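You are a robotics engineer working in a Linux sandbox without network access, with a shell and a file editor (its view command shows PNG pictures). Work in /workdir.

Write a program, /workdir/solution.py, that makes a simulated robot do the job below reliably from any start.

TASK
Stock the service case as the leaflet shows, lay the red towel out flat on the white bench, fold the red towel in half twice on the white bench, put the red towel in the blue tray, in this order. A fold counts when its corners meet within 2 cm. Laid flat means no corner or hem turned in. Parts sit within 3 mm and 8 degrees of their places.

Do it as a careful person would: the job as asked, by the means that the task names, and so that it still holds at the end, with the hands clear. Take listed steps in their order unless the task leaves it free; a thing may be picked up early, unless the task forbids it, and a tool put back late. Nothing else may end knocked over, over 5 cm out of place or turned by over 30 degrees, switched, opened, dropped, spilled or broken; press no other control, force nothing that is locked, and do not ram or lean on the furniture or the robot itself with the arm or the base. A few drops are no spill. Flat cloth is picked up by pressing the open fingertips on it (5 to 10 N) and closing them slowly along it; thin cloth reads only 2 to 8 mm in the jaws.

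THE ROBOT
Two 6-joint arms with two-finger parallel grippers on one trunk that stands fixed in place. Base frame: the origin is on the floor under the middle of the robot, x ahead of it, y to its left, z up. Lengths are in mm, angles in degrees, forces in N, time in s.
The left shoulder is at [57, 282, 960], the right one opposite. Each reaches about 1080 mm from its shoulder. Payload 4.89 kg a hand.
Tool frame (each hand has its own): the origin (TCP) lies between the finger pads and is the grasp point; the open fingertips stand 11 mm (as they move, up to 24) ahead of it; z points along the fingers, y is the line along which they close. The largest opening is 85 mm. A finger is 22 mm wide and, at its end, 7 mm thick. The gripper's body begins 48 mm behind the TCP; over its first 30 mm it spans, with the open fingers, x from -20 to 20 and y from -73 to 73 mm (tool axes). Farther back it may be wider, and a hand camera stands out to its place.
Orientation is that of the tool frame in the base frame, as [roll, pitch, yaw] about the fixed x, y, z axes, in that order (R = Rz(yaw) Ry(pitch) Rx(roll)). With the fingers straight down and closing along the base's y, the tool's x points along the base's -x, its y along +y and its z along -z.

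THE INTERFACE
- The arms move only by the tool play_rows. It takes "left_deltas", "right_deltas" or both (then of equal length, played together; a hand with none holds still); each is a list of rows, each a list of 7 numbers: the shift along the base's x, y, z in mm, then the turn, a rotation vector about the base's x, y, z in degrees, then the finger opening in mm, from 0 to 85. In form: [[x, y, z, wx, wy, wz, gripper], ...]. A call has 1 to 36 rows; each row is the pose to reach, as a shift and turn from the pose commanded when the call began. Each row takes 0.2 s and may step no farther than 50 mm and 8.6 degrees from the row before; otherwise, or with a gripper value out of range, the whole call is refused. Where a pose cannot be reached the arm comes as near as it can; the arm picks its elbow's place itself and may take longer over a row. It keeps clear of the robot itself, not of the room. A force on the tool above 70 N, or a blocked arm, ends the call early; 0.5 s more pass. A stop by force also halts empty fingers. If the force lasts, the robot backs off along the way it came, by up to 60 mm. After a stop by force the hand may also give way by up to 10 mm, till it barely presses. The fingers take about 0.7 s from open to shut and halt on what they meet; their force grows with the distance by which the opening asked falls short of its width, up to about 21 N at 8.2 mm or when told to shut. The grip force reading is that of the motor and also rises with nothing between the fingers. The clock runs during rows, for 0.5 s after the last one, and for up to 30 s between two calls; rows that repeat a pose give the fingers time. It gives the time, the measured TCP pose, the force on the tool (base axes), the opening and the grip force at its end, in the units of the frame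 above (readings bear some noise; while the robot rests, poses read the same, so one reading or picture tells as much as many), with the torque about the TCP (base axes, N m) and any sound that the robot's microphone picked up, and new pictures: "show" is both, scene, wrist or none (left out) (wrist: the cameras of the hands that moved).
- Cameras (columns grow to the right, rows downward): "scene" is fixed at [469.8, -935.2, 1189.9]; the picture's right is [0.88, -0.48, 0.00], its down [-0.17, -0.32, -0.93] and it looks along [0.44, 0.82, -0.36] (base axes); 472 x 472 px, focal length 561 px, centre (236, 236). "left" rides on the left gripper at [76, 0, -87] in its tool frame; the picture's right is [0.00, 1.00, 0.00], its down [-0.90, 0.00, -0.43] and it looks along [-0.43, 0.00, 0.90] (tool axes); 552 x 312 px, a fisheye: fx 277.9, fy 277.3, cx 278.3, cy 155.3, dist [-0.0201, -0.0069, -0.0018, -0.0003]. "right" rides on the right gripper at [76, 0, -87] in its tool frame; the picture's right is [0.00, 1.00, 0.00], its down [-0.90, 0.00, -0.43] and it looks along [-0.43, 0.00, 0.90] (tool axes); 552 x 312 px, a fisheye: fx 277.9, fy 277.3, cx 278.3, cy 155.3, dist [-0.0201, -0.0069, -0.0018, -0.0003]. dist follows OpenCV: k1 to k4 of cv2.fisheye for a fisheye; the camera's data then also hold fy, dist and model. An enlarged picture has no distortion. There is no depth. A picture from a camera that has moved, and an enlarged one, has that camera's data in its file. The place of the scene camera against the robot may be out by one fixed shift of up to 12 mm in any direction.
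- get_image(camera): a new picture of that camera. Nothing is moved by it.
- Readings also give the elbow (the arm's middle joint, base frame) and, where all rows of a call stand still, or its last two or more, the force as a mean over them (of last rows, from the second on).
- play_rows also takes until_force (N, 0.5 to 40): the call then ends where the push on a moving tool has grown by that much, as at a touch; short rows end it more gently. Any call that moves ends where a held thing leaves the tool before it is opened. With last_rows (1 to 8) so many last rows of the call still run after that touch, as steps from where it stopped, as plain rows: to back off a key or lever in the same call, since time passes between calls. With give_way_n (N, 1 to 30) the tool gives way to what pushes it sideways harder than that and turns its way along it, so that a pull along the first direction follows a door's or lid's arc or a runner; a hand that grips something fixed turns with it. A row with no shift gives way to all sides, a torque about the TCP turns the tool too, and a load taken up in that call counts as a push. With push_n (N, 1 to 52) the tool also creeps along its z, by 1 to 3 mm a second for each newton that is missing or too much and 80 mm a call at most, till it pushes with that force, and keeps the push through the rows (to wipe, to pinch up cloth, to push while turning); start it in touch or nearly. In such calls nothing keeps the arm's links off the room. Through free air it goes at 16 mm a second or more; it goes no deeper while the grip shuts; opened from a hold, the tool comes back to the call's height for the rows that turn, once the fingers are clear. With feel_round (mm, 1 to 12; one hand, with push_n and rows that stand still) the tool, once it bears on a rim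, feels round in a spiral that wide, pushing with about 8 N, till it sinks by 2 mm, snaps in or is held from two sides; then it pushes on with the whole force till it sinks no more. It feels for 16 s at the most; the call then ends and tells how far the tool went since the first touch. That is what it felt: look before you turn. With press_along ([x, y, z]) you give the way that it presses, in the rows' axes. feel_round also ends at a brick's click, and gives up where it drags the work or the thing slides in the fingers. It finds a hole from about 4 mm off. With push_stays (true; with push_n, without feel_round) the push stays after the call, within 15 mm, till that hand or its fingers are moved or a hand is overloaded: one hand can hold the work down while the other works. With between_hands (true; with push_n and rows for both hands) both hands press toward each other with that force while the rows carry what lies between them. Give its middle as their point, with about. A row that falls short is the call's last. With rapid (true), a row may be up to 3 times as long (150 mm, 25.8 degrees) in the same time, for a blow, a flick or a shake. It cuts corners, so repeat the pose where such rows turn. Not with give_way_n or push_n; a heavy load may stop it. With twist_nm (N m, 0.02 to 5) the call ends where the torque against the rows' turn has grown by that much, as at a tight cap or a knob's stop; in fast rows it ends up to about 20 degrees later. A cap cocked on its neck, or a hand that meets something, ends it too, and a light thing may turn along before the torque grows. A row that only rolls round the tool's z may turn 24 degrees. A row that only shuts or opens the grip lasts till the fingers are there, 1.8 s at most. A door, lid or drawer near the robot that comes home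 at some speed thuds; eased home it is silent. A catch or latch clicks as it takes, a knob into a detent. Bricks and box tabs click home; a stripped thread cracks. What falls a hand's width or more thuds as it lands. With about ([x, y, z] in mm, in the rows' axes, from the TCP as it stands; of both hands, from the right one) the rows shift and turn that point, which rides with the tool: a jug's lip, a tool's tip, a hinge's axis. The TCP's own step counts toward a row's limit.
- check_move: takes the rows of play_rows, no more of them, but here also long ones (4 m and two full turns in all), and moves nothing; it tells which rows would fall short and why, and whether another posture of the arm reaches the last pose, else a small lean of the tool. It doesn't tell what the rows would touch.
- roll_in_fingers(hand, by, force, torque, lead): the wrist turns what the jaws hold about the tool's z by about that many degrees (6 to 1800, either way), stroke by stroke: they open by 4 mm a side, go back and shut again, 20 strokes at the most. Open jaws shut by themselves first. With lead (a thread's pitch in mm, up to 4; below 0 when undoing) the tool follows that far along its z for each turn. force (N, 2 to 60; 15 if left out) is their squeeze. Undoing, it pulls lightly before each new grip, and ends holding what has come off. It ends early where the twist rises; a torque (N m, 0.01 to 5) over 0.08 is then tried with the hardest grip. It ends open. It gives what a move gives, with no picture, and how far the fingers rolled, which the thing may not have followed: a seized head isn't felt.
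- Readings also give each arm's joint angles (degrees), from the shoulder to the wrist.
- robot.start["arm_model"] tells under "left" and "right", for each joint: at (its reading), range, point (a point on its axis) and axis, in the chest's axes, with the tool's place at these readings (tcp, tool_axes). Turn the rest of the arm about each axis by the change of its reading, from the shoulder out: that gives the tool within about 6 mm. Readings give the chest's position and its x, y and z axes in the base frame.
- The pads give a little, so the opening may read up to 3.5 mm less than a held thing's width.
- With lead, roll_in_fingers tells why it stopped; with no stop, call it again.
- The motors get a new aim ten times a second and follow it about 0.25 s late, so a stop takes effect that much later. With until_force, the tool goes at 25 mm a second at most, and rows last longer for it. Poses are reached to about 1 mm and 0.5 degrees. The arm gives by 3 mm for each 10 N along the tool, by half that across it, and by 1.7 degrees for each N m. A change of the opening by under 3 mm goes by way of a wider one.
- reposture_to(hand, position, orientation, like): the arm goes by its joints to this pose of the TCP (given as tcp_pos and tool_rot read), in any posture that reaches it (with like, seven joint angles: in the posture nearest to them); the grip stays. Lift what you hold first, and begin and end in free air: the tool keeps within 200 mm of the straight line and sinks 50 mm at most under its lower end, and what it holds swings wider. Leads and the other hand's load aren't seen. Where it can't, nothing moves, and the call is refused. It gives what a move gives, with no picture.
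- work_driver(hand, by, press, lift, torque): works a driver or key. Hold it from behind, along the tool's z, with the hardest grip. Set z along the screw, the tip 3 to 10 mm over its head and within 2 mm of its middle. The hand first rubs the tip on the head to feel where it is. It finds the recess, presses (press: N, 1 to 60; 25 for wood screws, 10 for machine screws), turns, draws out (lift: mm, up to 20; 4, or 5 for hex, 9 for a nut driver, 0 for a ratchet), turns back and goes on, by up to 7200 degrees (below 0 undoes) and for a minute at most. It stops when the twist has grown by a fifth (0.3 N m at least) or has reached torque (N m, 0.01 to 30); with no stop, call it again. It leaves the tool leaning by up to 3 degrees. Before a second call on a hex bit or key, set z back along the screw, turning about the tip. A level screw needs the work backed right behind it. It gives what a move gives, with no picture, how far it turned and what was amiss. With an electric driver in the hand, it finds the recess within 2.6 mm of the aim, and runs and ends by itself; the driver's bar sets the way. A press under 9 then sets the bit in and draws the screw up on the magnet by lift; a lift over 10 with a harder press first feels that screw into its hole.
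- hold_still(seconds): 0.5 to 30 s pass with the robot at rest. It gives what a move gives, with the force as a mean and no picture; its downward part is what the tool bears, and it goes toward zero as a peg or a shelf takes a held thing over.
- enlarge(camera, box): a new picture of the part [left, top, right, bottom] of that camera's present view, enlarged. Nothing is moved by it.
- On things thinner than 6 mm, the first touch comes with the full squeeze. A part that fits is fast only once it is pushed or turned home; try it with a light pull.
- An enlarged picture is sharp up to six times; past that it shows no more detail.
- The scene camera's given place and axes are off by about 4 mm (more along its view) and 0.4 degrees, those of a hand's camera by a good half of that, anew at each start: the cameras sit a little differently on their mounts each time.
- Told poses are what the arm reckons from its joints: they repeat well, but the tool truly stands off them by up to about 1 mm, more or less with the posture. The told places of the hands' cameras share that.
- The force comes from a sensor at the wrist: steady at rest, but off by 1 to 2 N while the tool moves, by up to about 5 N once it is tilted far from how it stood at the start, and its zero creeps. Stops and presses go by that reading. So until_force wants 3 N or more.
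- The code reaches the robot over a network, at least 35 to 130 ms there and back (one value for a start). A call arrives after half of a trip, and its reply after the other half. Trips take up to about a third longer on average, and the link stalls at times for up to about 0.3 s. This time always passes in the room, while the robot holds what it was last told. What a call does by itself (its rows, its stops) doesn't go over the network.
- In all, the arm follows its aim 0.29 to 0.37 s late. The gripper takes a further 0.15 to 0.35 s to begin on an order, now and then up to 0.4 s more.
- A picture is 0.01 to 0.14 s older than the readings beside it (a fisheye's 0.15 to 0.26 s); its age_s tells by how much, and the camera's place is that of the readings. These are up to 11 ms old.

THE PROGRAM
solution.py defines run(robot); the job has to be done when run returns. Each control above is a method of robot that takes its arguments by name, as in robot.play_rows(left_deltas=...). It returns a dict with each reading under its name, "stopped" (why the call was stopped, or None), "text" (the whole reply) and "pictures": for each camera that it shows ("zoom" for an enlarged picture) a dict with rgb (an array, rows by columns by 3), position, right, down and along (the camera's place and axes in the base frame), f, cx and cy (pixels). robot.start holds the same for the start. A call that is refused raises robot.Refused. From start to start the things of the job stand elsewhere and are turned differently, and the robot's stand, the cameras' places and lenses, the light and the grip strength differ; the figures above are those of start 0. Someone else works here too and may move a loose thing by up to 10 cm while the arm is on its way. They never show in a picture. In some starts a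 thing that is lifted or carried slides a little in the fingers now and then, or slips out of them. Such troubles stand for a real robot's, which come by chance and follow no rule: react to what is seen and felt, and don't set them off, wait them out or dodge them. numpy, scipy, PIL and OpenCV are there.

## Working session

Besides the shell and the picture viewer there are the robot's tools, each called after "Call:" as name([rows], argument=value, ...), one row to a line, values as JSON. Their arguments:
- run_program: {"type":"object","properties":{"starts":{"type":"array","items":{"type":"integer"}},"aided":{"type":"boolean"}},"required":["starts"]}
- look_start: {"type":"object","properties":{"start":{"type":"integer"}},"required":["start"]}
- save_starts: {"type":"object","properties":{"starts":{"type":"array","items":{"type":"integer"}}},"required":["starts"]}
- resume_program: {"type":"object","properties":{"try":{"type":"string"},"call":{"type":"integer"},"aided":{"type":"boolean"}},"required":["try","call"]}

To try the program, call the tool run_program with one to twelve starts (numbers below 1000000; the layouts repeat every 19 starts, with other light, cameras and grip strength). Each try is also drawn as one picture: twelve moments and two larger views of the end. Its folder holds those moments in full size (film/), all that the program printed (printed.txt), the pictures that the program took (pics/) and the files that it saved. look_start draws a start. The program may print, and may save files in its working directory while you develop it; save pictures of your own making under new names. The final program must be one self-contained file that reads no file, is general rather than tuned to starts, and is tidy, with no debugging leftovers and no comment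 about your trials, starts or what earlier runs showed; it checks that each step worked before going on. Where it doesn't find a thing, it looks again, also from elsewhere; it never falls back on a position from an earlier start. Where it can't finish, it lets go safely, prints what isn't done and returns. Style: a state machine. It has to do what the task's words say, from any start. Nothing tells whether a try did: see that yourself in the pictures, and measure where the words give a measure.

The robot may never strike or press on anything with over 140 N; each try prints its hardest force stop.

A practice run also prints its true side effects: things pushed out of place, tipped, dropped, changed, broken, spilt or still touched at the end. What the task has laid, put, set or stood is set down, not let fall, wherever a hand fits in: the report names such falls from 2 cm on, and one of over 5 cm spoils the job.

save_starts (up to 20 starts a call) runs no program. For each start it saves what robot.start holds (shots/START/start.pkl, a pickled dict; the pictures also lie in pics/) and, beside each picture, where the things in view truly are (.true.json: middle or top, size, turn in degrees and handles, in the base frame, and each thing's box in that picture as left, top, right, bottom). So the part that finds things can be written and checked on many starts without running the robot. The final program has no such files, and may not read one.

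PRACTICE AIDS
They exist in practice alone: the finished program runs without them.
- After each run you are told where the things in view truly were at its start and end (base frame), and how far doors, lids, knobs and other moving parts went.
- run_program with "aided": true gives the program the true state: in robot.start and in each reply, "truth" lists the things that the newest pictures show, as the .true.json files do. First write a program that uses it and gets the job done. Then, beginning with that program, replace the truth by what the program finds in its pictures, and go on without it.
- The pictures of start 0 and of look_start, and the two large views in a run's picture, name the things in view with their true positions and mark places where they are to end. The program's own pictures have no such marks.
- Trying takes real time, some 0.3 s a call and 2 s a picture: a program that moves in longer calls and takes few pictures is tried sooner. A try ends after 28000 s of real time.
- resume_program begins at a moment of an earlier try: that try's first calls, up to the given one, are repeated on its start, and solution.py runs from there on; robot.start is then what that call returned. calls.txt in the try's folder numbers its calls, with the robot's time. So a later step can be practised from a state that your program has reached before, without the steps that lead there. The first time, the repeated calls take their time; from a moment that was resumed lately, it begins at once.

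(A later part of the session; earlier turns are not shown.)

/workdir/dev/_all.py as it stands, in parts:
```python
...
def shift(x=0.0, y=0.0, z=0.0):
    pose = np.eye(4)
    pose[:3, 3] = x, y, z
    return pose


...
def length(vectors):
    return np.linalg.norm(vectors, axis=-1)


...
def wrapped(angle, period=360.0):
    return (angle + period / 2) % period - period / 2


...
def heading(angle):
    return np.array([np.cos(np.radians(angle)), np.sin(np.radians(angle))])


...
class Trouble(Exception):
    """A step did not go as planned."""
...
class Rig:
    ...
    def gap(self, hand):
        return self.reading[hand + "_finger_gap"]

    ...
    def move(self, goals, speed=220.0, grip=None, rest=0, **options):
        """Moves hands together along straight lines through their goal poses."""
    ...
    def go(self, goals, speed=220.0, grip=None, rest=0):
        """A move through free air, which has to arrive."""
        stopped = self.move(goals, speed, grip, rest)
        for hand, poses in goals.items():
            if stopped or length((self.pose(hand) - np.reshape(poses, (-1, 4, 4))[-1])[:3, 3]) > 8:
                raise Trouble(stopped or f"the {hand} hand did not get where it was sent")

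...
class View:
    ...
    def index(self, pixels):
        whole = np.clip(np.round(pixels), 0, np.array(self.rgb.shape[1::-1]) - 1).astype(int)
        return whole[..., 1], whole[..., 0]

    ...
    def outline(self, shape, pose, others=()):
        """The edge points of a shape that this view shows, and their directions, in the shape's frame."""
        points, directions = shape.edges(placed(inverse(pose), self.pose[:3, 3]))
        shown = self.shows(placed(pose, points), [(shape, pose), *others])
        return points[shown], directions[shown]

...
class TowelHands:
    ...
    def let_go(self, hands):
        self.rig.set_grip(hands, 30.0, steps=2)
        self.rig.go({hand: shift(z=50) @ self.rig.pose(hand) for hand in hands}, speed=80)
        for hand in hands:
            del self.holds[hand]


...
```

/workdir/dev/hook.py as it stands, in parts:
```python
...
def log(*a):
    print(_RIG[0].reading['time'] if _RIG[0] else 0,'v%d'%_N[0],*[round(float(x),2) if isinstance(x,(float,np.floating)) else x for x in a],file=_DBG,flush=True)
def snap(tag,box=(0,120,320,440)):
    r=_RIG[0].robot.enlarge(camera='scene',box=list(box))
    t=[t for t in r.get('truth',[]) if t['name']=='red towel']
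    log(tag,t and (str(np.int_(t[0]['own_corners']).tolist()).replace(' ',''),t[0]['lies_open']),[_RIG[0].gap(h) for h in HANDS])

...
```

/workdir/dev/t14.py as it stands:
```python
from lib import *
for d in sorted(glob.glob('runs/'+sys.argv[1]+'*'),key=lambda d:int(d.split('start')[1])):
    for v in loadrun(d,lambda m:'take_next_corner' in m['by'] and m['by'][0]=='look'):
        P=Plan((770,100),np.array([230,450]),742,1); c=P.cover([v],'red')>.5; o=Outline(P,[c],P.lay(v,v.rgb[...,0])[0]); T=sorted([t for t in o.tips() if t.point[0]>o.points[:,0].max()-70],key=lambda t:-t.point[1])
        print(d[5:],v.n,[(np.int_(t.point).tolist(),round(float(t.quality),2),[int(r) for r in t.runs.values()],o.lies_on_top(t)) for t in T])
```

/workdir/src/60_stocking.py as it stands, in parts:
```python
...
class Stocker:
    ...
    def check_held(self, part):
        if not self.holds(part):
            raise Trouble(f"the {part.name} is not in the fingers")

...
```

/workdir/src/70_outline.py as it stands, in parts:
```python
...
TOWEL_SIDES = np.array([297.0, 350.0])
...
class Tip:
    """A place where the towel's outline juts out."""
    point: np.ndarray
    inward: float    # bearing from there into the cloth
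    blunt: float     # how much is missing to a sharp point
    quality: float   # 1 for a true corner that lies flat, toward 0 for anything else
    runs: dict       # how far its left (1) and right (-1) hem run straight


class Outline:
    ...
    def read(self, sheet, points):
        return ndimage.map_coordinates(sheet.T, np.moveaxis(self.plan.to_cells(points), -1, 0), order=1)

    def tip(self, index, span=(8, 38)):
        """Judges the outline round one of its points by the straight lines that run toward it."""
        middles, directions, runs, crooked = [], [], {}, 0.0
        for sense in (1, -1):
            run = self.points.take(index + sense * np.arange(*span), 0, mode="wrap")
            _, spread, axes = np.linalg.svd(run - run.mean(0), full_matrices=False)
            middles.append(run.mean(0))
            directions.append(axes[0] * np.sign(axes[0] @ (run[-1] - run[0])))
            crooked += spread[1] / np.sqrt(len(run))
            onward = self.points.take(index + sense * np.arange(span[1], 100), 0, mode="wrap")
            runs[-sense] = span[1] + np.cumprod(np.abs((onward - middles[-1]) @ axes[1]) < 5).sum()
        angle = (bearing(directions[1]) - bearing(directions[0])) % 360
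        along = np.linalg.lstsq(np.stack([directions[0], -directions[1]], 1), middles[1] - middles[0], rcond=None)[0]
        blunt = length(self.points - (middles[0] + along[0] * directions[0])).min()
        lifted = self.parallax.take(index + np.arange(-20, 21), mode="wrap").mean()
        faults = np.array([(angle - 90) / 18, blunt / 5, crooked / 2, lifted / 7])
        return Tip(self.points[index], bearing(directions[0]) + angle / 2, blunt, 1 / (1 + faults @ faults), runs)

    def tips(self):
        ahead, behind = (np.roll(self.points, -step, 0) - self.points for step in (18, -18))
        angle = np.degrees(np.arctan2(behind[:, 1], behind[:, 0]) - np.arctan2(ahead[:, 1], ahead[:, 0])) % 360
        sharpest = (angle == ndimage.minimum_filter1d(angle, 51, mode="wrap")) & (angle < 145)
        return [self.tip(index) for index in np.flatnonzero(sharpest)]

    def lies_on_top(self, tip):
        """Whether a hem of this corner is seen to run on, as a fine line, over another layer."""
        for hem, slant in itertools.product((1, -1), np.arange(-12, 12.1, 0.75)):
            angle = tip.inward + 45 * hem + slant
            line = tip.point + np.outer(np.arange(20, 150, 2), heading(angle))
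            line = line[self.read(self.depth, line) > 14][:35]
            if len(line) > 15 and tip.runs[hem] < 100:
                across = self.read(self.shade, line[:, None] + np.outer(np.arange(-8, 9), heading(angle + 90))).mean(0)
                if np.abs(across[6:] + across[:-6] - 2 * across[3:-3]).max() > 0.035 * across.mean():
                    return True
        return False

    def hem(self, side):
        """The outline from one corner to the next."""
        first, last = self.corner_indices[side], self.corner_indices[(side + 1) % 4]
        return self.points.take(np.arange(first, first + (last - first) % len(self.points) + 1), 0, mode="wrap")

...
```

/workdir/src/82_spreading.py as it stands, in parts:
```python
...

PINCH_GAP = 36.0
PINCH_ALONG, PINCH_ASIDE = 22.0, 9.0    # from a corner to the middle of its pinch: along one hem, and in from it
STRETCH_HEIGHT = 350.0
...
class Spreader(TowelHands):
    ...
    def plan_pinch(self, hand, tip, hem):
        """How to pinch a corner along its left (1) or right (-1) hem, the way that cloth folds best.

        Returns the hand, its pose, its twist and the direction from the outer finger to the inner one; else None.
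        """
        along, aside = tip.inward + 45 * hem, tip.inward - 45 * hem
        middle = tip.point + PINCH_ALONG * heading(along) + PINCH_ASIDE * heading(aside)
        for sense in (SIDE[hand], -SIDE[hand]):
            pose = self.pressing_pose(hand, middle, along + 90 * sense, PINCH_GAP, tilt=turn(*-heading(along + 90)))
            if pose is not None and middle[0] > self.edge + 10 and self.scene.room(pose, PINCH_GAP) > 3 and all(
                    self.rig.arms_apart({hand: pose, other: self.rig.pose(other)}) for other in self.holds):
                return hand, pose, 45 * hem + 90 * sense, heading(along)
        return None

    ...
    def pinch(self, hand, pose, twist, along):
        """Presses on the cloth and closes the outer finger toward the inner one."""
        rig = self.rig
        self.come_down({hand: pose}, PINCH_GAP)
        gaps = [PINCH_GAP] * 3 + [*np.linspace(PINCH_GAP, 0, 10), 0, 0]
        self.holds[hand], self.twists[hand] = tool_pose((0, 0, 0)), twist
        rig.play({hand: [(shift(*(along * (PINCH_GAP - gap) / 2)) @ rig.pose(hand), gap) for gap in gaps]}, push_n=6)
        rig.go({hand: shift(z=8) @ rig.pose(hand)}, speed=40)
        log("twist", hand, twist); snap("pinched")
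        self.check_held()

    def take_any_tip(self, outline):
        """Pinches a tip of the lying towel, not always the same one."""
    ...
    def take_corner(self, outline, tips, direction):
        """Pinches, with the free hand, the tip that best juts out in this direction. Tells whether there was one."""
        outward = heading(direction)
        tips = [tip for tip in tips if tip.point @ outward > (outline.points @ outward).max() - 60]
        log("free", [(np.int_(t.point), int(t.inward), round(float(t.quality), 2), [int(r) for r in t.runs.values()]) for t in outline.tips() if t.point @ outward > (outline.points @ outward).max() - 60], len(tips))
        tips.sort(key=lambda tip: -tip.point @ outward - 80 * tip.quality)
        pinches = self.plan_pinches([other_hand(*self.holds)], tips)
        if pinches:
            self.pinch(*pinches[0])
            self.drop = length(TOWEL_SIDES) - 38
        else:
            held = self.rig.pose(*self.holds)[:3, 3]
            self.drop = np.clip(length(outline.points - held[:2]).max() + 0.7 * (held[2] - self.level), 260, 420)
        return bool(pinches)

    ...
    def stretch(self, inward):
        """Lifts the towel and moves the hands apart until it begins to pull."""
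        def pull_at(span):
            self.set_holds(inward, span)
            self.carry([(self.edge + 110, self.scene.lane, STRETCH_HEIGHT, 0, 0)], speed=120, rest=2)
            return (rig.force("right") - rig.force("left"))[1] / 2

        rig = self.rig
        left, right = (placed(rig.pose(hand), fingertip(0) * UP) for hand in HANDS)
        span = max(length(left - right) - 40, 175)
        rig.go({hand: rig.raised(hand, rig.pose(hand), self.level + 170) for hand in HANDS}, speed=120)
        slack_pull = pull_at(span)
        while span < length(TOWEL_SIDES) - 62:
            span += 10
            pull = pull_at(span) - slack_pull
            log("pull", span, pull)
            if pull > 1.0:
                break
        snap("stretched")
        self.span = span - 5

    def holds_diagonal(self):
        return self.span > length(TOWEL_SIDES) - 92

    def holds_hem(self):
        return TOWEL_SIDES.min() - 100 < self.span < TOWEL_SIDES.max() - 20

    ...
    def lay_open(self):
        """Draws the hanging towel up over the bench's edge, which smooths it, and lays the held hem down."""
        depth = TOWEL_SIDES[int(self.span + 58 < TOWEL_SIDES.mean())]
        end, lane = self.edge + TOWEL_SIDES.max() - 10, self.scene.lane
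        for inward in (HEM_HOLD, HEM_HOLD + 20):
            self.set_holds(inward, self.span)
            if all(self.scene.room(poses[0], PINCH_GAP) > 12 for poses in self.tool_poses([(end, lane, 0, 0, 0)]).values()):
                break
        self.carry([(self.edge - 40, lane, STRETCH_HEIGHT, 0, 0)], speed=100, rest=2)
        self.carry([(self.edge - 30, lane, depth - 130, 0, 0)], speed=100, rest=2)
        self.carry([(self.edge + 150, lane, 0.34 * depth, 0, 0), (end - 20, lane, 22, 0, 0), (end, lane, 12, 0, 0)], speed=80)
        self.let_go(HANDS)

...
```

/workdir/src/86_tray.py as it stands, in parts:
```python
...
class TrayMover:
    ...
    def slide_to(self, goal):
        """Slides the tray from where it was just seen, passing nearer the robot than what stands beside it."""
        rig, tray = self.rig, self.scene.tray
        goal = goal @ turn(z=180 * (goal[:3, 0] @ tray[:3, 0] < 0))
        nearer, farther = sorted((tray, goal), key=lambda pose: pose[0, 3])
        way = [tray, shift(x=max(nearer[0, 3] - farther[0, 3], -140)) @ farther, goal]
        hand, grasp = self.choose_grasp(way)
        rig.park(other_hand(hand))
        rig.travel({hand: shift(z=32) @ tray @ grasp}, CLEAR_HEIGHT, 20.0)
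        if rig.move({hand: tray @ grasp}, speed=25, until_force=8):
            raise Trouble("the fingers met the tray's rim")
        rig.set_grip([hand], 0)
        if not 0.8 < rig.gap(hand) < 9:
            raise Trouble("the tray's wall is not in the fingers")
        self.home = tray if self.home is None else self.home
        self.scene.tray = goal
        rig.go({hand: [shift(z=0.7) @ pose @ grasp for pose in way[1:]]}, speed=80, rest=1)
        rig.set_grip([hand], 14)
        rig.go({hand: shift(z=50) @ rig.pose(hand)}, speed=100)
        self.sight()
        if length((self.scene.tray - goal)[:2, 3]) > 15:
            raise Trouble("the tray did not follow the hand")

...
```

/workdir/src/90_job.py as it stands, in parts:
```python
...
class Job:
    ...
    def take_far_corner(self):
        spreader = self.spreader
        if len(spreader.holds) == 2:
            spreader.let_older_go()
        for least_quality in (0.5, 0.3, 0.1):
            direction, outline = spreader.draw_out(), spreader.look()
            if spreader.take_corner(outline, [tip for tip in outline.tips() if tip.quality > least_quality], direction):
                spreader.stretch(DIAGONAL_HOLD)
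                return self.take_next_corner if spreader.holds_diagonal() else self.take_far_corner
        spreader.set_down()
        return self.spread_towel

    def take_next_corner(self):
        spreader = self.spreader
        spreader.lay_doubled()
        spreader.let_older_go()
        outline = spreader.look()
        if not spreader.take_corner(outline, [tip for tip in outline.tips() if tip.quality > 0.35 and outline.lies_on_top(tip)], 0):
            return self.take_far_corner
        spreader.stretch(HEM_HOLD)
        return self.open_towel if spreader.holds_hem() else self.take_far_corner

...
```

View /workdir/v/m1.png

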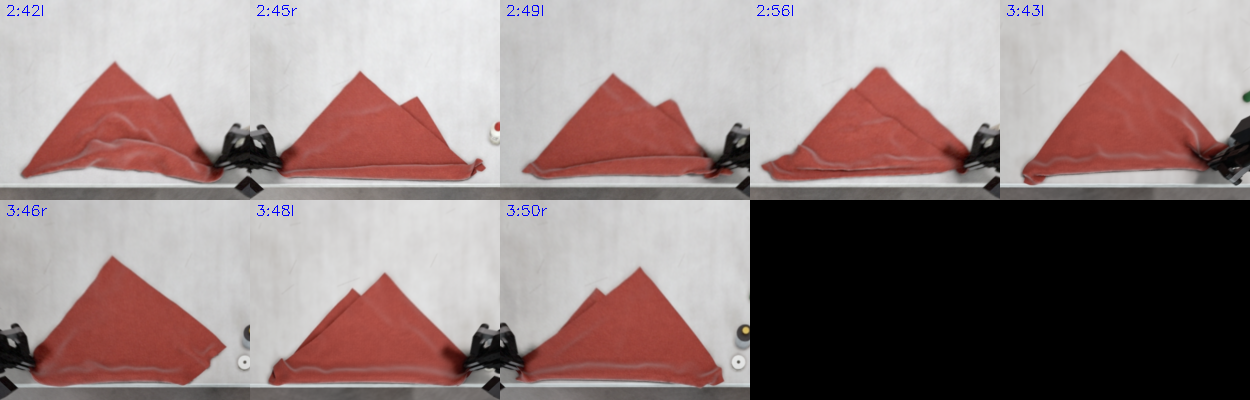

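View /workdir/v/m.png

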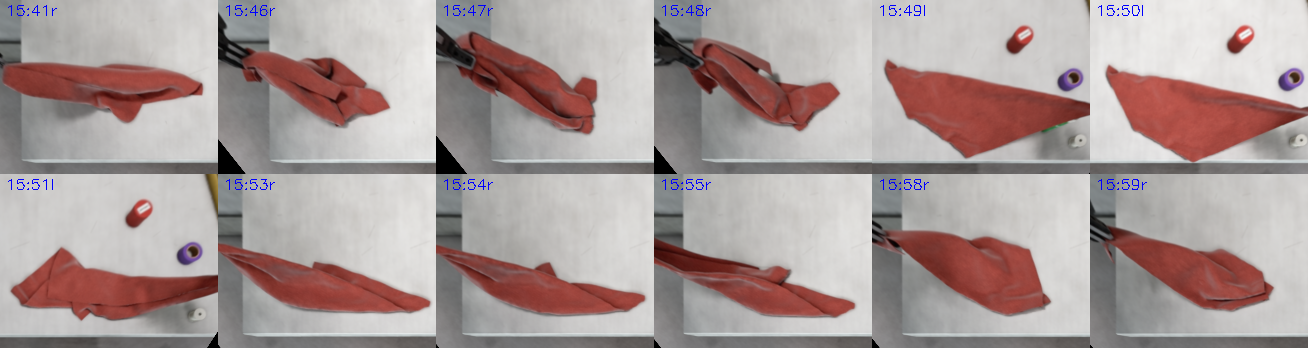

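```bash
cd /workdir && python3 - <<'E'
p='src/70_outline.py'; s=open(p).read()
s=s.replace("line = tip.point + np.outer(np.arange(20, 150, 2), heading(angle))","line = tip.point + np.outer(np.arange(20, 210, 2), heading(angle))")
s=s.replace("if len(line) > 15 and tip.runs[hem] < 100:","if len(line) > 20:")
s=s.replace("np.arange(-12, 12.1, 0.75)","np.arange(-7, 7.1, 0.7)").replace("angle = tip.inward + 45 * hem + slant","angle = tip.inward + hem * tip.angle / 2 + slant")
s=s.replace("    blunt: float ","    angle: float     # between its two hems\n    blunt: float ")
s=s.replace("angle / 2, blunt, 1 /","angle / 2, angle, blunt, 1 /")
s=s.replace('''    def hem(self, side):''','''    def upper_corners(self):
        """The flat corners that belong to the upper layer of the doubled towel."""
        corners = [tip for tip in self.tips() if tip.quality > 0.35 and abs(wrapped(tip.inward - 180)) < 50]
        return [tip for tip in corners if self.lies_on_top(tip)] or [tip for tip in corners if min(tip.runs.values()) > 90]

    def hem(self, side):''')
open(p,'w').write(s)
p='src/82_spreading.py'; s=open(p).read()
s=s.replace("PINCH_GAP = 36.0","PINCH_GAP = 40.0").replace("22.0, 9.0 ","25.0, 10.5 ")
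s=s.replace('''        along, aside = tip.inward + 45 * hem, tip.inward - 45 * hem
        middle = tip.point + PINCH_ALONG * heading(along) + PINCH_ASIDE * heading(aside)''','''        along = tip.inward + hem * np.clip(tip.angle, 40, 100) / 2
        middle = tip.point + PINCH_ALONG * heading(along) + PINCH_ASIDE * heading(along - 90 * hem)''')
s=s.replace('''snap("pinched")
        self.check_held()''','''snap("pinched")
        if rig.gap(hand) < 1.7:
            self.let_go([hand])
            raise Trouble("the pinch caught too little cloth")''')
s=s.replace("length(TOWEL_SIDES) - 38","length(TOWEL_SIDES) - 42").replace("length(TOWEL_SIDES) - 62","length(TOWEL_SIDES) - 75").replace("length(TOWEL_SIDES) - 92","length(TOWEL_SIDES) - 102")
s=s.replace("TOWEL_SIDES.min() - 100 < self.span < TOWEL_SIDES.max() - 20","TOWEL_SIDES.min() - 125 < self.span < TOWEL_SIDES.max() - 35").replace("self.span + 58 <","self.span + 90 <").replace("- 40, 175)","- 40, 160)")
open(p,'w').write(s)
p='src/90_job.py'; s=open(p).read()
s=s.replace("(0.5, 0.3, 0.1)","(0.4, 0, 0)").replace("[tip for tip in outline.tips() if tip.quality > 0.35 and outline.lies_on_top(tip)]","outline.upper_corners()")
open(p,'w').write(s)
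E
sed -i 's/print(d\[5:\].*/print(d[5:8],d[14:],v.n,[np.int_(t.point).tolist() for t in o.upper_corners()],end=" | ")/' dev/t14.py; python3 dev/t14.py "0[34][368]"; echo; cat src/55_scene.py src/60_stocking.py
```

```text
043 2 42 [[843, 91]] | 043 2 45 [[824, 115]] | 043 2 49 [[820, 104]] | 043 2 56 [] | 036 2 45 [[792, -7]] | 036 3 44 [[820, 62]] | 036 3 48 [] | 036 3 51 [[798, -6]] | 038 3 44 [] | 038 3 49 [[807, 31]] | 043 3 43 [[866, 85]] | 043 3 46 [] | 043 3 48 [[820, 77]] | 043 3 50 [[833, 60]] | 036 7 44 [] | 043 7 52 [[834, 60]] | 043 10 45 [[847, 47]] | 036 11 42 [[833, 12]] | 043 11 42 [[830, 11]] | 038 12 43 [[833, 26], [841, 90]] | 043 12 47 [[842, -6], [819, 89]] | 038 14 43 [[845, 40]] | 038 14 48 [[846, 130]] | 038 14 52 [] | 036 14 43 [[848, 28]] | 043 14 42 [[832, 37]] | 038 15 44 [[833, 166]] | 043 15 52 [[760, 266]] | 
# ---------------------------------------------------------------- what stands where

HALF_VIEWS = ((68, 0, 298, 215), (258, 0, 488, 215))
CLEAR_HEIGHT = BENCH_HEIGHT + 130    # an empty hand passes over everything on the bench


class Scene:
    """Where the things on the bench are, as last seen."""

    def __init__(self, rig):
        self.rig = rig
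        self.parts = leaflet()
        self.stand = Part("spring stand", SPRING_STAND, mark=("orange", 6))
        self.bench = self.case = self.tray = None
        self.edge = None     # x of the bench's front edge
        self.towel = None    # x and y of the towel's middle
        # For each hand that holds the towel, the older hold first: its fingertips' pose in the frame of the held hem.
        self.towel_holds = {}
        self.lane = None     # y of the middle of the place where the towel is worked on
        self.viewpoints = itertools.cycle([(0, 0, 0), (-55, 60, -15), (-30, -60, -25)])

    def sweep(self):
        """Pictures of the whole bench from both hands, each time from other places."""
        views, stations, offset = [], [(680, 0), (820, 5), (880, 25)], shift(*next(self.viewpoints))
        for tracks, order in (((130, -450), stations), ((450, -130), stations[::-1])):
            for x, lean in order:
                goals = {hand: offset @ tool_pose((x, y, BENCH_HEIGHT + 290), 0, lean) for hand, y in zip(HANDS, tracks)}
                self.rig.travel(goals, BENCH_HEIGHT + 260, WIDE_OPEN)
                views += [self.rig.look(hand, box) for hand in HANDS for box in HALF_VIEWS]
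        return views

    def measure_bench(self, views):
        """Finds the bench, then sights straight down its front edge to learn how the cameras sit."""
        rig, bench = self.rig, find_bench(views)
        edge_views, pad_views = {hand: [] for hand in HANDS}, {hand: [] for hand in HANDS}
        below = {hand: placed(bench, (4 - BENCH_HALF[0], side * 280 - bench[1, 3], 0)) for hand, side in SIDE.items()}
        for yaw in (90, 0, -90):
            goals = {}
            for hand, side in SIDE.items():
                camera = tool_pose((0, 0, 0), side * yaw, -10) @ rig.mount[hand]
                goals[hand] = tool_pose(below[hand] + 400 * UP - camera[:3, 3], side * yaw, -10)
            rig.go(goals, rest=2)
            for hand in HANDS:
                edge_views[hand].append(rig.look_at(hand, below[hand], 90))
                pad_views[hand].append(rig.look_at(hand, placed(rig.pose(hand), hand_boxes(WIDE_OPEN)[[0, 4]]), 10))
        errors = []
        for hand in HANDS:
            rig.mount_error[hand], error = calibrate(bench, edge_views[hand], pad_views[hand])
            errors.append(error)
            log("mount", hand, rig.mount_error[hand][:3, 3], rotation_vector(rig.mount_error[hand]) * 10, bench[0, 3] + error - 345)
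        for view in views:
            view.pose = view.told @ rig.mount_error[view.hand]
        self.bench = shift(x=np.mean(errors)) @ bench
        self.edge = self.bench[0, 3] - BENCH_HALF[0]
        for arm in rig.arm.values():
            arm.bench_edge = self.edge

    def identify(self, views):
        """Finds everything that is not yet in the case. Returns the names of what it misses."""
        missing = []
        for name, shape, colours in (("case", CASE, ("black", "brass")), ("tray", TRAY, ("blue",))):
            match, pose = find_container(shape, colours, self.bench, views)
            log(name, match, pose is not None and (pose[:2, 3], bearing(pose[:3, 0])))
            if match < 0.42:
                missing.append(name)
            elif shape is CASE:
                self.set_case(pose)
            else:
                self.tray = pose
        plan = Plan(self.bench[:3, 3], BENCH_HALF, BENCH_HEIGHT + 8, 3.0)
        patches = plan.patches(plan.cover(views, "red"), 6000)
        if patches:
            self.towel = max(patches, key=len).mean(0)
        else:
            missing.append("towel")
        loose = [part for part in self.parts if not part.seated]
        # The white idler stands out least, so it is sought where nothing else is.
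        for part in (self.stand, *loose):
            part.pose = None
        for part in sorted((self.stand, *loose), key=lambda part: part.mark[0] == "hole"):
            self.find_part(part, views)
        return missing + [part.name for part in loose if part.pose is None]

    def find_part(self, part, views):
        """Looks for a part all over these views. Tells whether it was found."""
        part.pose, best = None, 0.45 if part.mark[0] == "hole" else 0.18
        others = self.things()
        for spot in spots(part, self.bench, views):
            if self.is_free(spot):
                near = best_views(views, spot + part.shape.points[::10])
                score, pose = fit_part(part, upright_guesses(part, spot), near, 16)
                if score > best and self.is_free(pose[:3, 3]):
                    best, part.pose = score, pose
        log("found", part.name, best, part.pose is not None and part.pose[:2, 3])
        return part.pose is not None

    def set_case(self, pose):
        for part in self.parts:
            if part.seated:
                part.pose = pose @ inverse(self.case) @ part.pose
        self.case = pose

    def things(self, without=None):
        """The shapes and poses of the small things whose places are known."""
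        return [(part.shape, part.pose) for part in (*self.parts, self.stand)
                if part.pose is not None and part is not without]

    def containers(self):
        return [(shape, pose) for shape, pose in ((CASE, self.case), (TRAY, self.tray)) if pose is not None]

    def leaflet_foot(self):
        """The least x at which the leaflet, which leans behind the case, can stand."""
        return max(placed(self.case, CASE.points)[:, 0].max() + 8, self.bench[0, 3] + 105)

    def is_free(self, spot):
        """Whether no known thing stands on this spot of the bench."""
        if self.case is not None and spot[0] > self.leaflet_foot():
            return False
        return not any((np.abs(placed(inverse(pose), spot))[:2] < shape.points.max(0)[:2] + 3).all()
                       for shape, pose in self.things() + self.containers())

    def obstacles(self, near, without=None):
        """Points on whatever stands round a place."""
        foot = self.leaflet_foot()
        ramp = [(foot + z / 2, self.case[1, 3] + y, BENCH_HEIGHT + z) for y in range(-340, 341, 17) for z in range(0, 280, 14)]
        points = np.vstack([ramp] + [placed(pose, shape.points) for shape, pose in self.things(without) + self.containers()])
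        return points[length(points[:, :2] - near[:2]) < 95 + points[:, 2] - BENCH_HEIGHT]

    def room(self, pose, gap):
        """How far a hand at this tool pose stays from everything but the bench and the towel."""
        points = np.vstack([self.obstacles(near) for near in placed(pose, [(0, 0, 0), (65, 0, -100)])])
        return hand_distance(hand_boxes(gap), placed(inverse(pose), points)).min(initial=99.0)


# ---------------------------------------------------------------- stocking the case

PICK_PLAY, RELEASE_PLAY = 16.0, 6.0    # how much wider than the part the fingers open
CARRY_HEIGHT = 102.0                   # of a carried part's foot over the bench
ENTRY_HEIGHT = 40.0                    # of its foot over the bench, just above the pegs
# Where a part is tried round its seat: away from the camera, which is the less certain way, and across.
PECKS = sorted(((0.6 + 1.1 * (i + j / 2), 0.95 * j) for i in range(-4, 5) for j in range(-2, 3)),
               key=lambda peck: np.hypot(peck[0] - 0.7, 1.3 * peck[1]))[:21]


def width_across(shape, hold):
    """The width, between the fingers, of a shape that has this pose in the tool frame."""
    return np.ptp(placed(hold, shape.points)[:, 1])


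class Stocker:
    """Moves that take a part from the bench to its seat."""

    def __init__(self, rig, scene):
        self.rig, self.scene = rig, scene
        self.hand = "right"
        self.hold = None        # the pose of the part in the tool frame
        self.hold_match = 0.0   # how well that pose fitted the picture when the part was taken
        self.taken_from = None  # the pose in which the part stood
        self.seat = None        # the pose in the case that the part is taken to

    def merit(self, hand, pose, gap, obstacles):
        """How good a tool pose is for reach and room; below 0 where it will not do."""
        arm = self.rig.arm[hand]
        slack = min(arm.slack(pose), arm.slack(shift(z=CARRY_HEIGHT) @ pose))
        if slack < 4:
            return -np.inf
        room = hand_distance(hand_boxes(gap), placed(inverse(pose), obstacles)).min(initial=8.0)
        roll = abs(wrapped(bearing(-pose[:3, 0]) - arm.azimuth(pose)))
        return room + min(slack, 15) / 10 - roll / 120 - 50 * (room < 1)

    def seats(self, part):
        """The poses in which the part is right in its seat."""
        return [self.scene.case @ shift(*part.seat) @ turn(z=yaw) for yaw in np.arange(0, 360, part.period or 15)]

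    def choose_grasp(self, part):
        """Chooses a hand and a hold that suit both the part's place and its seat."""
        round_part = self.scene.obstacles(part.pose[:3, 3], part)
        round_seat = self.scene.obstacles(placed(self.scene.case, part.seat), part)
        best = -np.inf
        for lean, height, hand in itertools.product(range(0, 41, 8), part.grip_heights, HANDS[::-1]):
            cost = lean / 20 + (height - part.grip_heights[0]) / 15
            if 19 - cost < best + 1:
                continue
            rise = height + PAD_HALF_WIDTH * np.sin(np.radians(lean)) + 8 * np.cos(np.radians(lean))
            for yaw in range(0, int(part.period) or 1, 90 if part.boxy else 15):
                pads = tool_pose((0, 0, rise), yaw, lean)
                width = width_across(part.shape, inverse(pads))
                grasp = pads @ shift(z=8 - fingertip(width))
                stands = [part.pose @ turn(z=turned) for turned in np.arange(0, 360, part.period or 15)]
                picks = [self.merit(hand, pose @ grasp, width + PICK_PLAY, round_part) for pose in stands]
                seats = self.seats(part)
                places = [self.merit(hand, pose @ grasp, width + RELEASE_PLAY, round_seat) for pose in seats]
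                if max(picks) + max(places) - cost > best:
                    best = max(picks) + max(places) - cost
                    choice = hand, inverse(grasp), stands[np.argmax(picks)], seats[np.argmax(places)]
                    note = lean, height, max(picks), max(places)
        if best < -60:
            raise Trouble(f"no way to take the {part.name} to its seat")
        self.hand, self.hold, part.pose, seat = choice
        self.seat = inverse(self.scene.case) @ seat
        log("grasp", part.name, self.hand, *note)

    def sight(self, part):
        """Looks at a standing part from close by. Tells whether it is still where it was."""
        view = self.rig.look_at(self.hand, placed(part.pose, part.shape.points[::7]), 16)
        others = [(shape, pose) for shape, pose in self.scene.things(part) if length((pose - part.pose)[:3, 3]) < 130]
        score, pose = fit_part(part, [shift(z=(self.scene.case - part.pose)[2, 3]) @ part.pose], [view], 6, others)
        log("sight", score, (pose - part.pose)[:2, 3], true_error(part, pose))
        if score > 0.3:
            part.pose = pose if part.period else shift(*(pose - part.pose)[:3, 3]) @ part.pose
        return score > 0.3

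    def pick(self, part):
        """Takes a part off the bench. Tells whether it was there to be taken."""
        rig, hand, grasp = self.rig, self.hand, inverse(self.hold)
        width = width_across(part.shape, self.hold)
        rig.park(other_hand(hand))
        above = placed(part.pose, part.shape.points)[:, 2].max() + 36 - (part.pose @ grasp)[2, 3]
        rig.travel({hand: shift(z=above) @ part.pose @ grasp}, CLEAR_HEIGHT, width + PICK_PLAY)
        if not self.sight(part):
            return False
        rig.go({hand: part.pose @ grasp}, speed=90, rest=1)
        rig.settle(hand, part.pose @ grasp)
        if not self.sight(part):
            return False
        rig.set_grip([hand], 0)
        self.hold[[0, 2], 3] = (inverse(rig.pose(hand)) @ part.pose)[[0, 2], 3]
        self.taken_from, part.pose, self.hold_match = part.pose, None, 0.0
        self.check_held(part)
        self.sight_hold(part)
        rig.go({hand: shift(z=CARRY_HEIGHT) @ rig.pose(hand)}, speed=140)
        self.check_held(part)
        return True

    def holds(self, part):
        rig, hand = self.rig, self.hand
        return rig.grip[hand] == 0 and -4.5 < rig.gap(hand) - width_across(part.shape, self.hold) < 3

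    def check_held(self, part):
        if not self.holds(part):
            raise Trouble(f"the {part.name} is not in the fingers")

    def sight_hold(self, part, others=()):
        """Sees how the part sits in the fingers now."""
        tool, shape = self.rig.pose(self.hand), part.shape
        view = self.rig.look_at(self.hand, placed(tool @ self.hold, shape.points[::7]), 14)

        def slipped(pose, x):
            return tool @ shift(*x[:3]) @ turn(y=x[3]) @ inverse(tool) @ pose @ turn(z=x[4])

        def fitted(pose, spread):
            x = align(lambda x: [(shape, slipped(pose, x), view, view.pose)], spread, (1.5, 1.0, 0.7, 0.5), others)
            return edge_match(shape, slipped(pose, x), np.zeros((1, 3)), [view], 0.5, others)[0], slipped(pose, x)

        twist = 3.0 if part.period and not part.boxy else 0.01
        match, pose = fitted(tool @ self.hold, (0.5, 0.5, 0.2, 0.5, twist))
        log("hold", match, true_error(part, pose), true_hold(part, tool))
        if match < 0.8 * self.hold_match:
            guesses = [shift(z=-drop) @ slipped(tool @ self.hold, (0, 0, 0, tilt, 0))
                       for drop in range(-4, 25) for tilt in (-8, -4, 0, 4, 8)]
            other = fitted(search(shape, guesses, [view], 2.1, 0.7, others)[1], (1, 0.5, 1, 2, twist))
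            log("SLID", other[0], true_error(part, other[1]))
            if other[0] > max(match + 0.1, 0.7 * self.hold_match):
                match, pose = other
        self.hold_match = self.hold_match or match
        if match > 0.3:
            self.hold = inverse(tool) @ pose

    def sight_case(self, held=()):
        """Sees exactly where the case is from where the hand is now."""
        scene = self.scene
        view = self.rig.look(self.hand, (128, 0, 428, 260))
        others = [(part.shape, part.pose) for part in scene.parts if part.seated] + list(held)
        match, pose = fit_container(CASE, [scene.case], [view], 6, others, rise=1.0)
        log("case", match, (pose - scene.case)[:3, 3], pose[2, 3])
        if match < 0.5:
            raise Trouble("the case is not where it was")
        scene.set_case(pose)

    def visit_case(self):
        """Brings a hand over the case and looks at it."""
        case = self.scene.case
        self.hand = "left" if case[1, 3] > 0 else "right"
        self.rig.park(other_hand(self.hand))
        goal = self.rig.raised(self.hand, tool_pose(case[:3, 3] - (45, 0, 0), 0, 10), CLEAR_HEIGHT)
        self.rig.travel({self.hand: goal}, CLEAR_HEIGHT, WIDE_OPEN)
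        self.sight_case()

    def over_seat(self, height):
        """The tool pose that has the part's foot over its seat, this high over the bench."""
        return self.scene.case @ shift(z=height - self.seat[2, 3]) @ self.seat @ inverse(self.hold)

    def sight_all(self, part):
        self.check_held(part)
        self.sight_hold(part)
        self.sight_case([(part.shape, self.rig.pose(self.hand) @ self.hold)])

    def carry(self, part):
        goal = self.over_seat(CARRY_HEIGHT)
        self.rig.travel({self.hand: goal}, goal[2, 3])
        self.sight_all(part)

    def foot_height(self):
        return (inverse(self.scene.case) @ self.rig.pose(self.hand) @ self.hold)[2, 3]

    def lower(self, part, floor):
        """Lowers the part until it touches, slowly where it passes the rim and where it lands."""
        rig, hand = self.rig, self.hand
        heights = [self.foot_height()]
        while heights[-1] > floor - 3:
            careful = -3 < heights[-1] - part.entry < 5 or heights[-1] < floor + 4
            heights.append(heights[-1] - (1.0 if careful else 3.5))
        rig.play({hand: [(shift(z=height - heights[0]) @ rig.pose(hand), 0.0) for height in heights]}, until_force=3.5)
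        self.check_held(part)

    def ease_in(self, part):
        """Lowers the part, pressing lightly for as long as that gets it deeper. Tells whether it is down."""
        rig, floor = self.rig, part.seat[2]
        for _ in range(5):
            self.lower(part, floor)
            caught = self.foot_height()
            log("  down", caught - floor)
            if caught < floor + 2.5:
                break
            rig.play({self.hand: [(rig.pose(self.hand), 0.0)] * 5}, push_n=3)
            log("  push", self.foot_height() - floor)
            if self.foot_height() > caught - 1.5:
                break
        return self.foot_height() < floor + 4

    def insert(self, part):
        """Lowers the held part into its seat, trying a little aside where it catches. Tells whether it is down."""
        rig, hand = self.rig, self.hand
        rig.go({hand: [shift(z=max(ENTRY_HEIGHT - self.foot_height(), 0)) @ rig.pose(hand),
                       self.over_seat(max(self.foot_height(), ENTRY_HEIGHT)), self.over_seat(part.entry + 7)]}, 90, rest=1)
        facing = turn(z=bearing(-rig.pose(hand)[:3, 0]))
        for count, aside in enumerate(PECKS):
            if count % 7 == 0:
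                self.sight_all(part)
                log("aim", part.name, true_aim(part, rig.pose(hand) @ self.hold, self.scene.case, facing))
            goal = shift(*placed(facing, (*aside, 0))) @ self.over_seat(part.entry + 4)
            rig.go({hand: goal}, speed=40, rest=1)
            log("peck", np.array(aside), placed(inverse(facing), (rig.pose(hand) - self.over_seat(0))[:3, 3])[:2])
            if self.ease_in(part):
                log("  in", placed(inverse(facing), (rig.pose(hand) - self.over_seat(0))[:3, 3])[:2])
                return True
            rig.go({hand: shift(z=part.entry + 5 - self.foot_height()) @ rig.pose(hand)}, speed=40)
        return False

    def release(self, part):
        """Opens the fingers, dips them so that no rim of the part hangs on a pad, and lifts them clear."""
        rig, hand, gap = self.rig, self.hand, width_across(part.shape, self.hold) + RELEASE_PLAY
        tool = rig.pose(hand)
        part.pose = tool @ self.hold
        obstacles = placed(inverse(tool), self.scene.obstacles(part.pose[:3, 3], part))
        dip = np.clip(hand_distance(hand_boxes(gap), obstacles).min(initial=0.0 + 6) - 2, 0, 4)
        rig.set_grip([hand], gap)
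        rig.go({hand: shift(z=-dip) @ tool}, speed=10)
        rig.go({hand: shift(z=CARRY_HEIGHT - 10) @ tool}, speed=110, rest=1)

    def put_back(self, part):
        """Stands the held part where it was taken from."""
        goal = shift(z=12) @ self.taken_from @ inverse(self.hold)
        self.rig.travel({self.hand: goal}, goal[2, 3] + CARRY_HEIGHT - 12, speed=120)
        self.lower(part, self.foot_height() - 12)
        self.release(part)

    def is_seated(self, part):
        """Looks whether the part stands upright in its seat."""
        self.rig.set_grip([self.hand], WIDE_OPEN)
        self.sight_case([(part.shape, part.pose)])
        seat = self.scene.case @ self.seat
        view = self.rig.look_at(self.hand, placed(seat, part.shape.points[::7]), 16)
        others = [(CASE, self.scene.case)] + [(p.shape, p.pose) for p in self.scene.parts if p.seated]
        score, pose = fit_part(part, [seat], [view], 4, others)
        error = inverse(seat) @ pose
        log("seated", part.name, score, error[:2, 3], bearing(error[:3, 0]), true_error(part, seat))
        part.pose = pose
        return score > 0.25 and length(error[:2, 3]) < 2.8 and (not part.period or abs(bearing(error[:3, 0])) < 6)
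```

```bash
cd /workdir && python3 - <<'E'
p='src/70_outline.py'; s=open(p).read()
a=s.index("    def lies_on_top"); b=s.index("    def hem(self")
s=s[:a]+'''    def overlap(self, tip):
        """How clearly a hem of this corner is seen to run on, as a fine line, over another layer."""
        clearest = 0.0
        for hem, slant in itertools.product((1, -1), np.arange(-7, 7.1, 0.7)):
            angle = tip.inward + hem * tip.angle / 2 + slant
            line = tip.point + np.outer(np.arange(20, 210, 2), heading(angle))
            line = line[self.read(self.depth, line) > 14][:24]
            if len(line) == 24:
                across = self.read(self.shade, line[:, None] + np.outer(np.arange(-8, 9), heading(angle + 90)))
                ridge = np.median(across[:, 6:] + across[:, :-6] - 2 * across[:, 3:-3], 0)
                clearest = max(clearest, np.abs(ridge).max() / across.mean())
        return clearest

    def upper_corners(self):
        """The flat corners that belong to the upper layer of the doubled towel."""
        corners = [tip for tip in self.tips() if tip.quality > 0.35 and abs(wrapped(tip.inward - 180)) < 50]
        overlaps = [self.overlap(tip) for tip in corners]
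        log("overlaps", np.array(overlaps) * 100)
        if max(overlaps, default=0) > 0.035:
            return [corners[np.argmax(overlaps)]]
        return [tip for tip in corners if min(tip.runs.values()) > 90]

'''+s[b:]
open(p,'w').write(s)

p='src/86_tray.py'; s=open(p).read()
s=s.replace("        rig.go({hand: [shift(z=0.7)","        rig.move({hand: [shift(z=0.7)")
open(p,'w').write(s)
E
sed -i 's/^from lib import \*/from lib import *\nimport lib; lib.log=lambda *a: print(np.int_(a[1]),end=" ")/' dev/t14.py; python3 dev/t14.py "0[34][368]"; echo; cat src/50_finding.py; sed -n '/^@dataclass/,$p' src/30_shapes.py | tail -75
```

```text
[3] 043 2 42 [[843, 91]] | [ 2 22] 043 2 45 [[824, 115]] | [ 2 10] 043 2 49 [[820, 104]] | [] 043 2 56 [] | [4] 036 2 45 [[792, -7]] | [13  1] 036 3 44 [[820, 62]] | [1] 036 3 48 [] | [7 2] 036 3 51 [[798, -6]] | [1] 038 3 44 [] | [14  1] 038 3 49 [[807, 31]] | [1] 043 3 43 [[866, 85]] | [1] 043 3 46 [] | [20] 043 3 48 [[820, 77]] | [13] 043 3 50 [[833, 60]] | [] 036 7 44 [] | [10  2] 043 7 52 [[834, 60]] | [8 2] 043 10 45 [[847, 47]] | [10] 036 11 42 [[833, 12]] | [12] 043 11 42 [[830, 11]] | [1 9] 038 12 43 [[841, 90]] | [9 4] 043 12 47 [[842, -6]] | [6 1] 038 14 43 [[845, 40]] | [1 6] 038 14 48 [[846, 130]] | [2] 038 14 52 [] | [7 2] 036 14 43 [[848, 28]] | [14] 043 14 42 [[832, 37]] | [3 9] 038 15 44 [[833, 166]] | [3] 043 15 52 [] | 
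# ---------------------------------------------------------------- finding things

class Plan:
    """A level sheet of square cells onto which pictures are laid, as if seen from above."""

    def __init__(self, middle, half, z, cell=2.0):
        self.corner, self.cell = np.asarray(middle[:2], float) - half, cell
        x, y = np.meshgrid(*(np.arange(0, 2 * h, cell) for h in np.broadcast_to(half, 2)))
        self.points = np.dstack([x + self.corner[0], y + self.corner[1], np.full(x.shape, z)])

    def to_bench(self, cells):
        return np.asarray(cells) * self.cell + self.corner

    def to_cells(self, points):
        return (np.asarray(points)[..., :2] - self.corner) / self.cell

    def lay(self, view, image):
        """The image of a view on the sheet, and the cells that the view shows."""
        pixels = np.float32(view.project(self.points))
        return (cv2.remap(np.float32(image), pixels, None, cv2.INTER_LINEAR),
                cv2.remap(np.float32(view.past_hand()), pixels, None, cv2.INTER_NEAREST) > 0)

    def cover(self, views, *colours):
        """The cells that have one of the colours in most of the views that show them."""
        votes = 0.0
        for view in views:
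            found, shown = self.lay(view, np.any([view.mask(colour) for colour in colours], axis=0))
            votes = votes + shown * (found - 0.5)
        return np.uint8(votes > 0)

    def patches(self, cover, least):
        """The outlines of the patches with at least this area."""
        outlines, _ = cv2.findContours(cover, cv2.RETR_EXTERNAL, cv2.CHAIN_APPROX_NONE)
        return [self.to_bench(o[:, 0]) for o in outlines if cv2.contourArea(o) * self.cell ** 2 >= least]


def disc(radius):
    return cv2.getStructuringElement(cv2.MORPH_ELLIPSE, (2 * int(radius) + 1,) * 2)


def on_bench(bench, points, margin=0.0):
    return (np.abs(placed(inverse(bench), points)[..., :2]) < np.subtract(BENCH_HALF, margin)).all(-1)


def find_bench(views):
    """The pose of the bench top, from its front edge and its ends."""
    guess = shift(950, 0, BENCH_HEIGHT)
    for axis, reach in ((0, 120), (1, 260), (0, 12)):
        shifts = np.outer(np.arange(-reach, reach, 2.0), np.eye(3)[axis])
        match = edge_match(BENCH, guess, shifts, views, 3.0)
        guess = shift(*shifts[match.argmax()]) @ guess
    return refine(BENCH, guess, views, (5, 5, 0.01, 0.001), reaches=(6, 4, 3))


def find_container(shape, colours, bench, views, others=()):
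    """Finds the case or the tray by its colours. Returns (likeness, pose)."""
    plan = Plan(bench[:3, 3], BENCH_HALF, bench[2, 3] + 0.6 * shape.height, 3.0)
    cover = cv2.morphologyEx(plan.cover(views, *colours), cv2.MORPH_CLOSE, disc(2))
    half = np.array(shape.pieces[0].half)
    guesses = []
    for yaw in range(0, 180, 6):
        local = np.abs(placed(turn(z=-yaw), Plan((0, 0), 181.5, 0, plan.cell).points + (1.5, 1.5, 0))[..., :2])
        inner, outer = (local < half).all(-1), (local < half + 18).all(-1)
        stencil = inner / inner.sum() - (outer & ~inner) / (outer & ~inner).sum()
        _, fit, _, cell = cv2.minMaxLoc(cv2.filter2D(np.float32(cover), -1, stencil, borderType=cv2.BORDER_REPLICATE))
        guesses.append((fit, yaw, plan.to_bench(cell)))
    fit, yaw, middle = max(guesses, key=lambda guess: guess[0])
    if fit < 0.2:
        return 0.0, None
    middle = shift(*middle, bench[2, 3])
    views = best_views(views, placed(middle @ turn(z=yaw), shape.points[::20]))
    return fit_container(shape, [middle @ turn(z=yaw + flip) for flip in (0, 90, 180, 270)], views, 30, others)


def fit_container(shape, guesses, views, reach, others=(), rise=0.01):
    """The best fit of the case or the tray near the guesses. Returns (match, pose)."""
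    _, pose = search(shape, [guess @ turn(z=d) for guess in guesses for d in range(-6, 7, 2)], views, reach, 2, others)
    pose = refine(shape, pose, views, (10, 10, rise, 20), others)
    return edge_match(shape, pose, np.zeros((1, 3)), views, 1.5, others)[0], pose


def best_views(views, points, count=3):
    def worth(view):
        return view.shows(points).mean() ** 2 * view.f / length(points.mean(0) - view.pose[:3, 3])
    ranked = sorted(views, key=worth, reverse=True)[:count]
    return [view for view in ranked if worth(view) >= 0.5 * worth(ranked[0])]


def calibrate(bench, edge_views, pad_views):
    """The error of a hand camera's mount and of the bench's x, from pictures of its front edge and of the pads."""
    def mount(x):
        return shift(*x[:3]) @ turn(*x[3:6])

    def scene(x, views):
        return [(pads, view.tool @ turn(y=90), view, view.told @ mount(x)) for view in pad_views] + [
            (BENCH, shift(x=x[6]) @ bench, view, view.told @ mount(x)) for view in views]

    pads = pad_sides(WIDE_OPEN + 0.1)
    layers = [grid(8, 0.8) + (0, 0, z) for z in range(-10, 11, 2)]
    match = [sum(edge_match(pads, view.tool @ turn(y=90), -errors @ view.told[:3, :3].T, [view], 0.7) for view in pad_views)
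             for errors in layers]
    x = np.r_[np.vstack(layers)[np.argmax(match)], 0, 0, 0, 0]
    x = align(lambda x: scene(x, []), [9, 9, 9, 0.01, 0.01, 0.3, 1], (1.2, 0.8, 0.6), start=x)
    x = align(lambda x: scene(x, edge_views), [9, 9, 9, 0.3, 0.3, 0.3, 20], (12, 6, 3, 1.5, 1, 0.7), start=x)
    return mount(x), x[6]


def upright_guesses(part, spot):
    return [shift(*spot) @ turn(z=yaw) for yaw in np.arange(0, max(part.period, 1), 10)]


def fit_part(part, guesses, views, reach, others=()):
    """The best fit of a part near the guesses. Returns (likeness, pose)."""
    _, pose = search(part.shape, guesses, views, reach, 2.0, others)
    _, pose = search(part.shape, [slid(pose, (0, 0, 0, yaw)) for yaw in range(-6, 7, 3)], views, 2.1, 0.7, others)
    pose = refine(part.shape, pose, views, others=others, reaches=(1.5, 1.0, 0.7, 0.5))
    return likeness(part.shape, pose, views, others), pose


def spots(part, bench, views):
    """Places on the bench where the views show a patch of the part's colour."""
    colour, height = part.mark
    found = []
    for view in views:
        for point in view.blobs(colour, bench[2, 3] + height, *((6, 90) if colour == "hole" else (40, 9000))):
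            if on_bench(bench, point, -15) and all(length(point[:2] - other[:2]) > 9 for other in found):
                found.append(np.append(point[:2], bench[2, 3]))
    return found


    mark: tuple = None        # the colour to spot it by, and that colour's height
    grip_heights: tuple = ()  # of the fingertips over its foot
    period: float = 0.0       # the turn after which it looks the same; 0 if any
    boxy: bool = False
    pose: np.ndarray = None   # where it stands; None while that is not known
    seated: bool = False

    @property
    def entry(self):
        """The height of the peg or the rim that it meets first; the pegs are in the case's front row."""
        return PEG_TOP if self.seat[1] < 0 else CASE_RIM


CASE_FLOOR, CASE_SHOULDER, CASE_RIM, PEG_TOP = 5.0, 17.0, 22.0, 32.0
COLUMN, ROW = 64.0, 47.0


def leaflet():
    """The parts in the order of the leaflet's steps, with their seats as it shows them from above."""
    return [
        Part("swab tube", Shape(Round("green", 0, 71, 9.5), Round("white", 71, 82, 10)),
             (COLUMN, ROW, CASE_FLOOR), ("green", 35), (28, 57)),
        Part("rod oil bottle", Shape(Round("white", 0, 47, 13), Round("white", 47, 54, 13, 6.8, footed=False),
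                                     Round("red", 54, 63, 6.5), Round("red", 63, 76, 6.5, 1.8, footed=False)),
             (0, ROW, CASE_FLOOR), ("red", 63), (21, 31)),
        Part("belt carton", Shape(Block("blue", 0, 70, (25, 11))),
             (-COLUMN, ROW, CASE_FLOOR), ("blue", 40), (32, 43, 52), 180, True),
        Part("fuse carton", Shape(Block("orange", 0, 40, (18, 9))),
             (COLUMN, 0, CASE_FLOOR), ("orange", 22), (19, 25), 180, True),
        Part("grease pot", Shape(Round("red", 0, 26, 19), Round("red", 26, 37, 19.8),
                                 Block("white", 37, 37.2, (14, 6), footed=False)),
             (0, 0, CASE_FLOOR), ("red", 20), (19,), 180),
        Part("spare feed motor", Shape(Round("steel", 0, 44, 15.4), Round("dark", 44, 47, 15.4),
                                       Round("brass", 51, 58, 6)),
             (-COLUMN, 0, CASE_FLOOR), ("brass", 55), (20, 32)),
        Part("small tape roll", Shape(Round("purple", 0, 19, 21.5, bore=14.2), Round("any", 0, 19, 14.2, bore=12.7)),
             (COLUMN, -ROW, CASE_SHOULDER), ("purple", 12), (2.5, 7)),
        Part("idler spring", Shape(Round("brass", 0, 41.5, 7.1, bore=5.6)),
             (0, -ROW, CASE_FLOOR), ("brass", 21), (14, 24)),
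        Part("flanged idler", Shape(Round("white", 0, 3, 13, bore=3.5), Round("white", 3, 15, 10.5, bore=3.5),
                                    Round("white", 15, 18, 13, bore=3.5)),
             (-COLUMN, -ROW, CASE_SHOULDER), ("hole", 18), (1.5,)),
    ]


def cup(column, row, bore):
    return Round("dark", CASE_FLOOR, 21, bore + 2.6, bore=bore, at=(column * COLUMN, row * ROW), footed=False)


def bay(column, row, half):
    return Block("dark", CASE_FLOOR, 21, tuple(np.add(half, 2.8)), 2.8, (column * COLUMN, row * ROW), False, 3)


def peg(column, top, radius):
    return Round("dark", CASE_FLOOR, top, radius, at=(column * COLUMN, -ROW), footed=False)


CASE = Shape(Block("brass", 0, CASE_RIM, (103, 78), 3, footed=False, corner=10),
             cup(1, 1, 10.3), cup(0, 1, 13.8), cup(0, 0, 19.8), cup(-1, 0, 16.3),
             bay(-1, 1, (25.7, 11.7)), bay(1, 0, (18.7, 9.7)),
             peg(1, CASE_SHOULDER, 19), peg(1, 31, 12.1), peg(0, 32, 4.6), peg(-1, CASE_SHOULDER, 8.8), peg(-1, 31, 3),
             step=3.0)
SPRING_STAND = Shape(Round("orange", 0, 6, 16), Round("any", 6, 17, 4, footed=False))
TRAY = Shape(Block("blue", 0, 30, (115, 95), 4, footed=False, corner=14), step=5.0)
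BENCH_HALF = (345.0, 610.0)
BENCH = Shape(Block("any", -30, 0, BENCH_HALF, footed=False), step=10.0)
BENCH_HEIGHT = 740.0


def pad_sides(gap):
    """The bright side faces of the two finger pads, in the tool frame turned by 90 degrees about its y."""
    return Shape(*(Block("any", 10, 11, (16.9, 2.55), at=(19.35 - fingertip(gap), side * (gap / 2 + 4.18)),
                         footed=False, corner=1) for side in (1, -1)), step=0.8)
```

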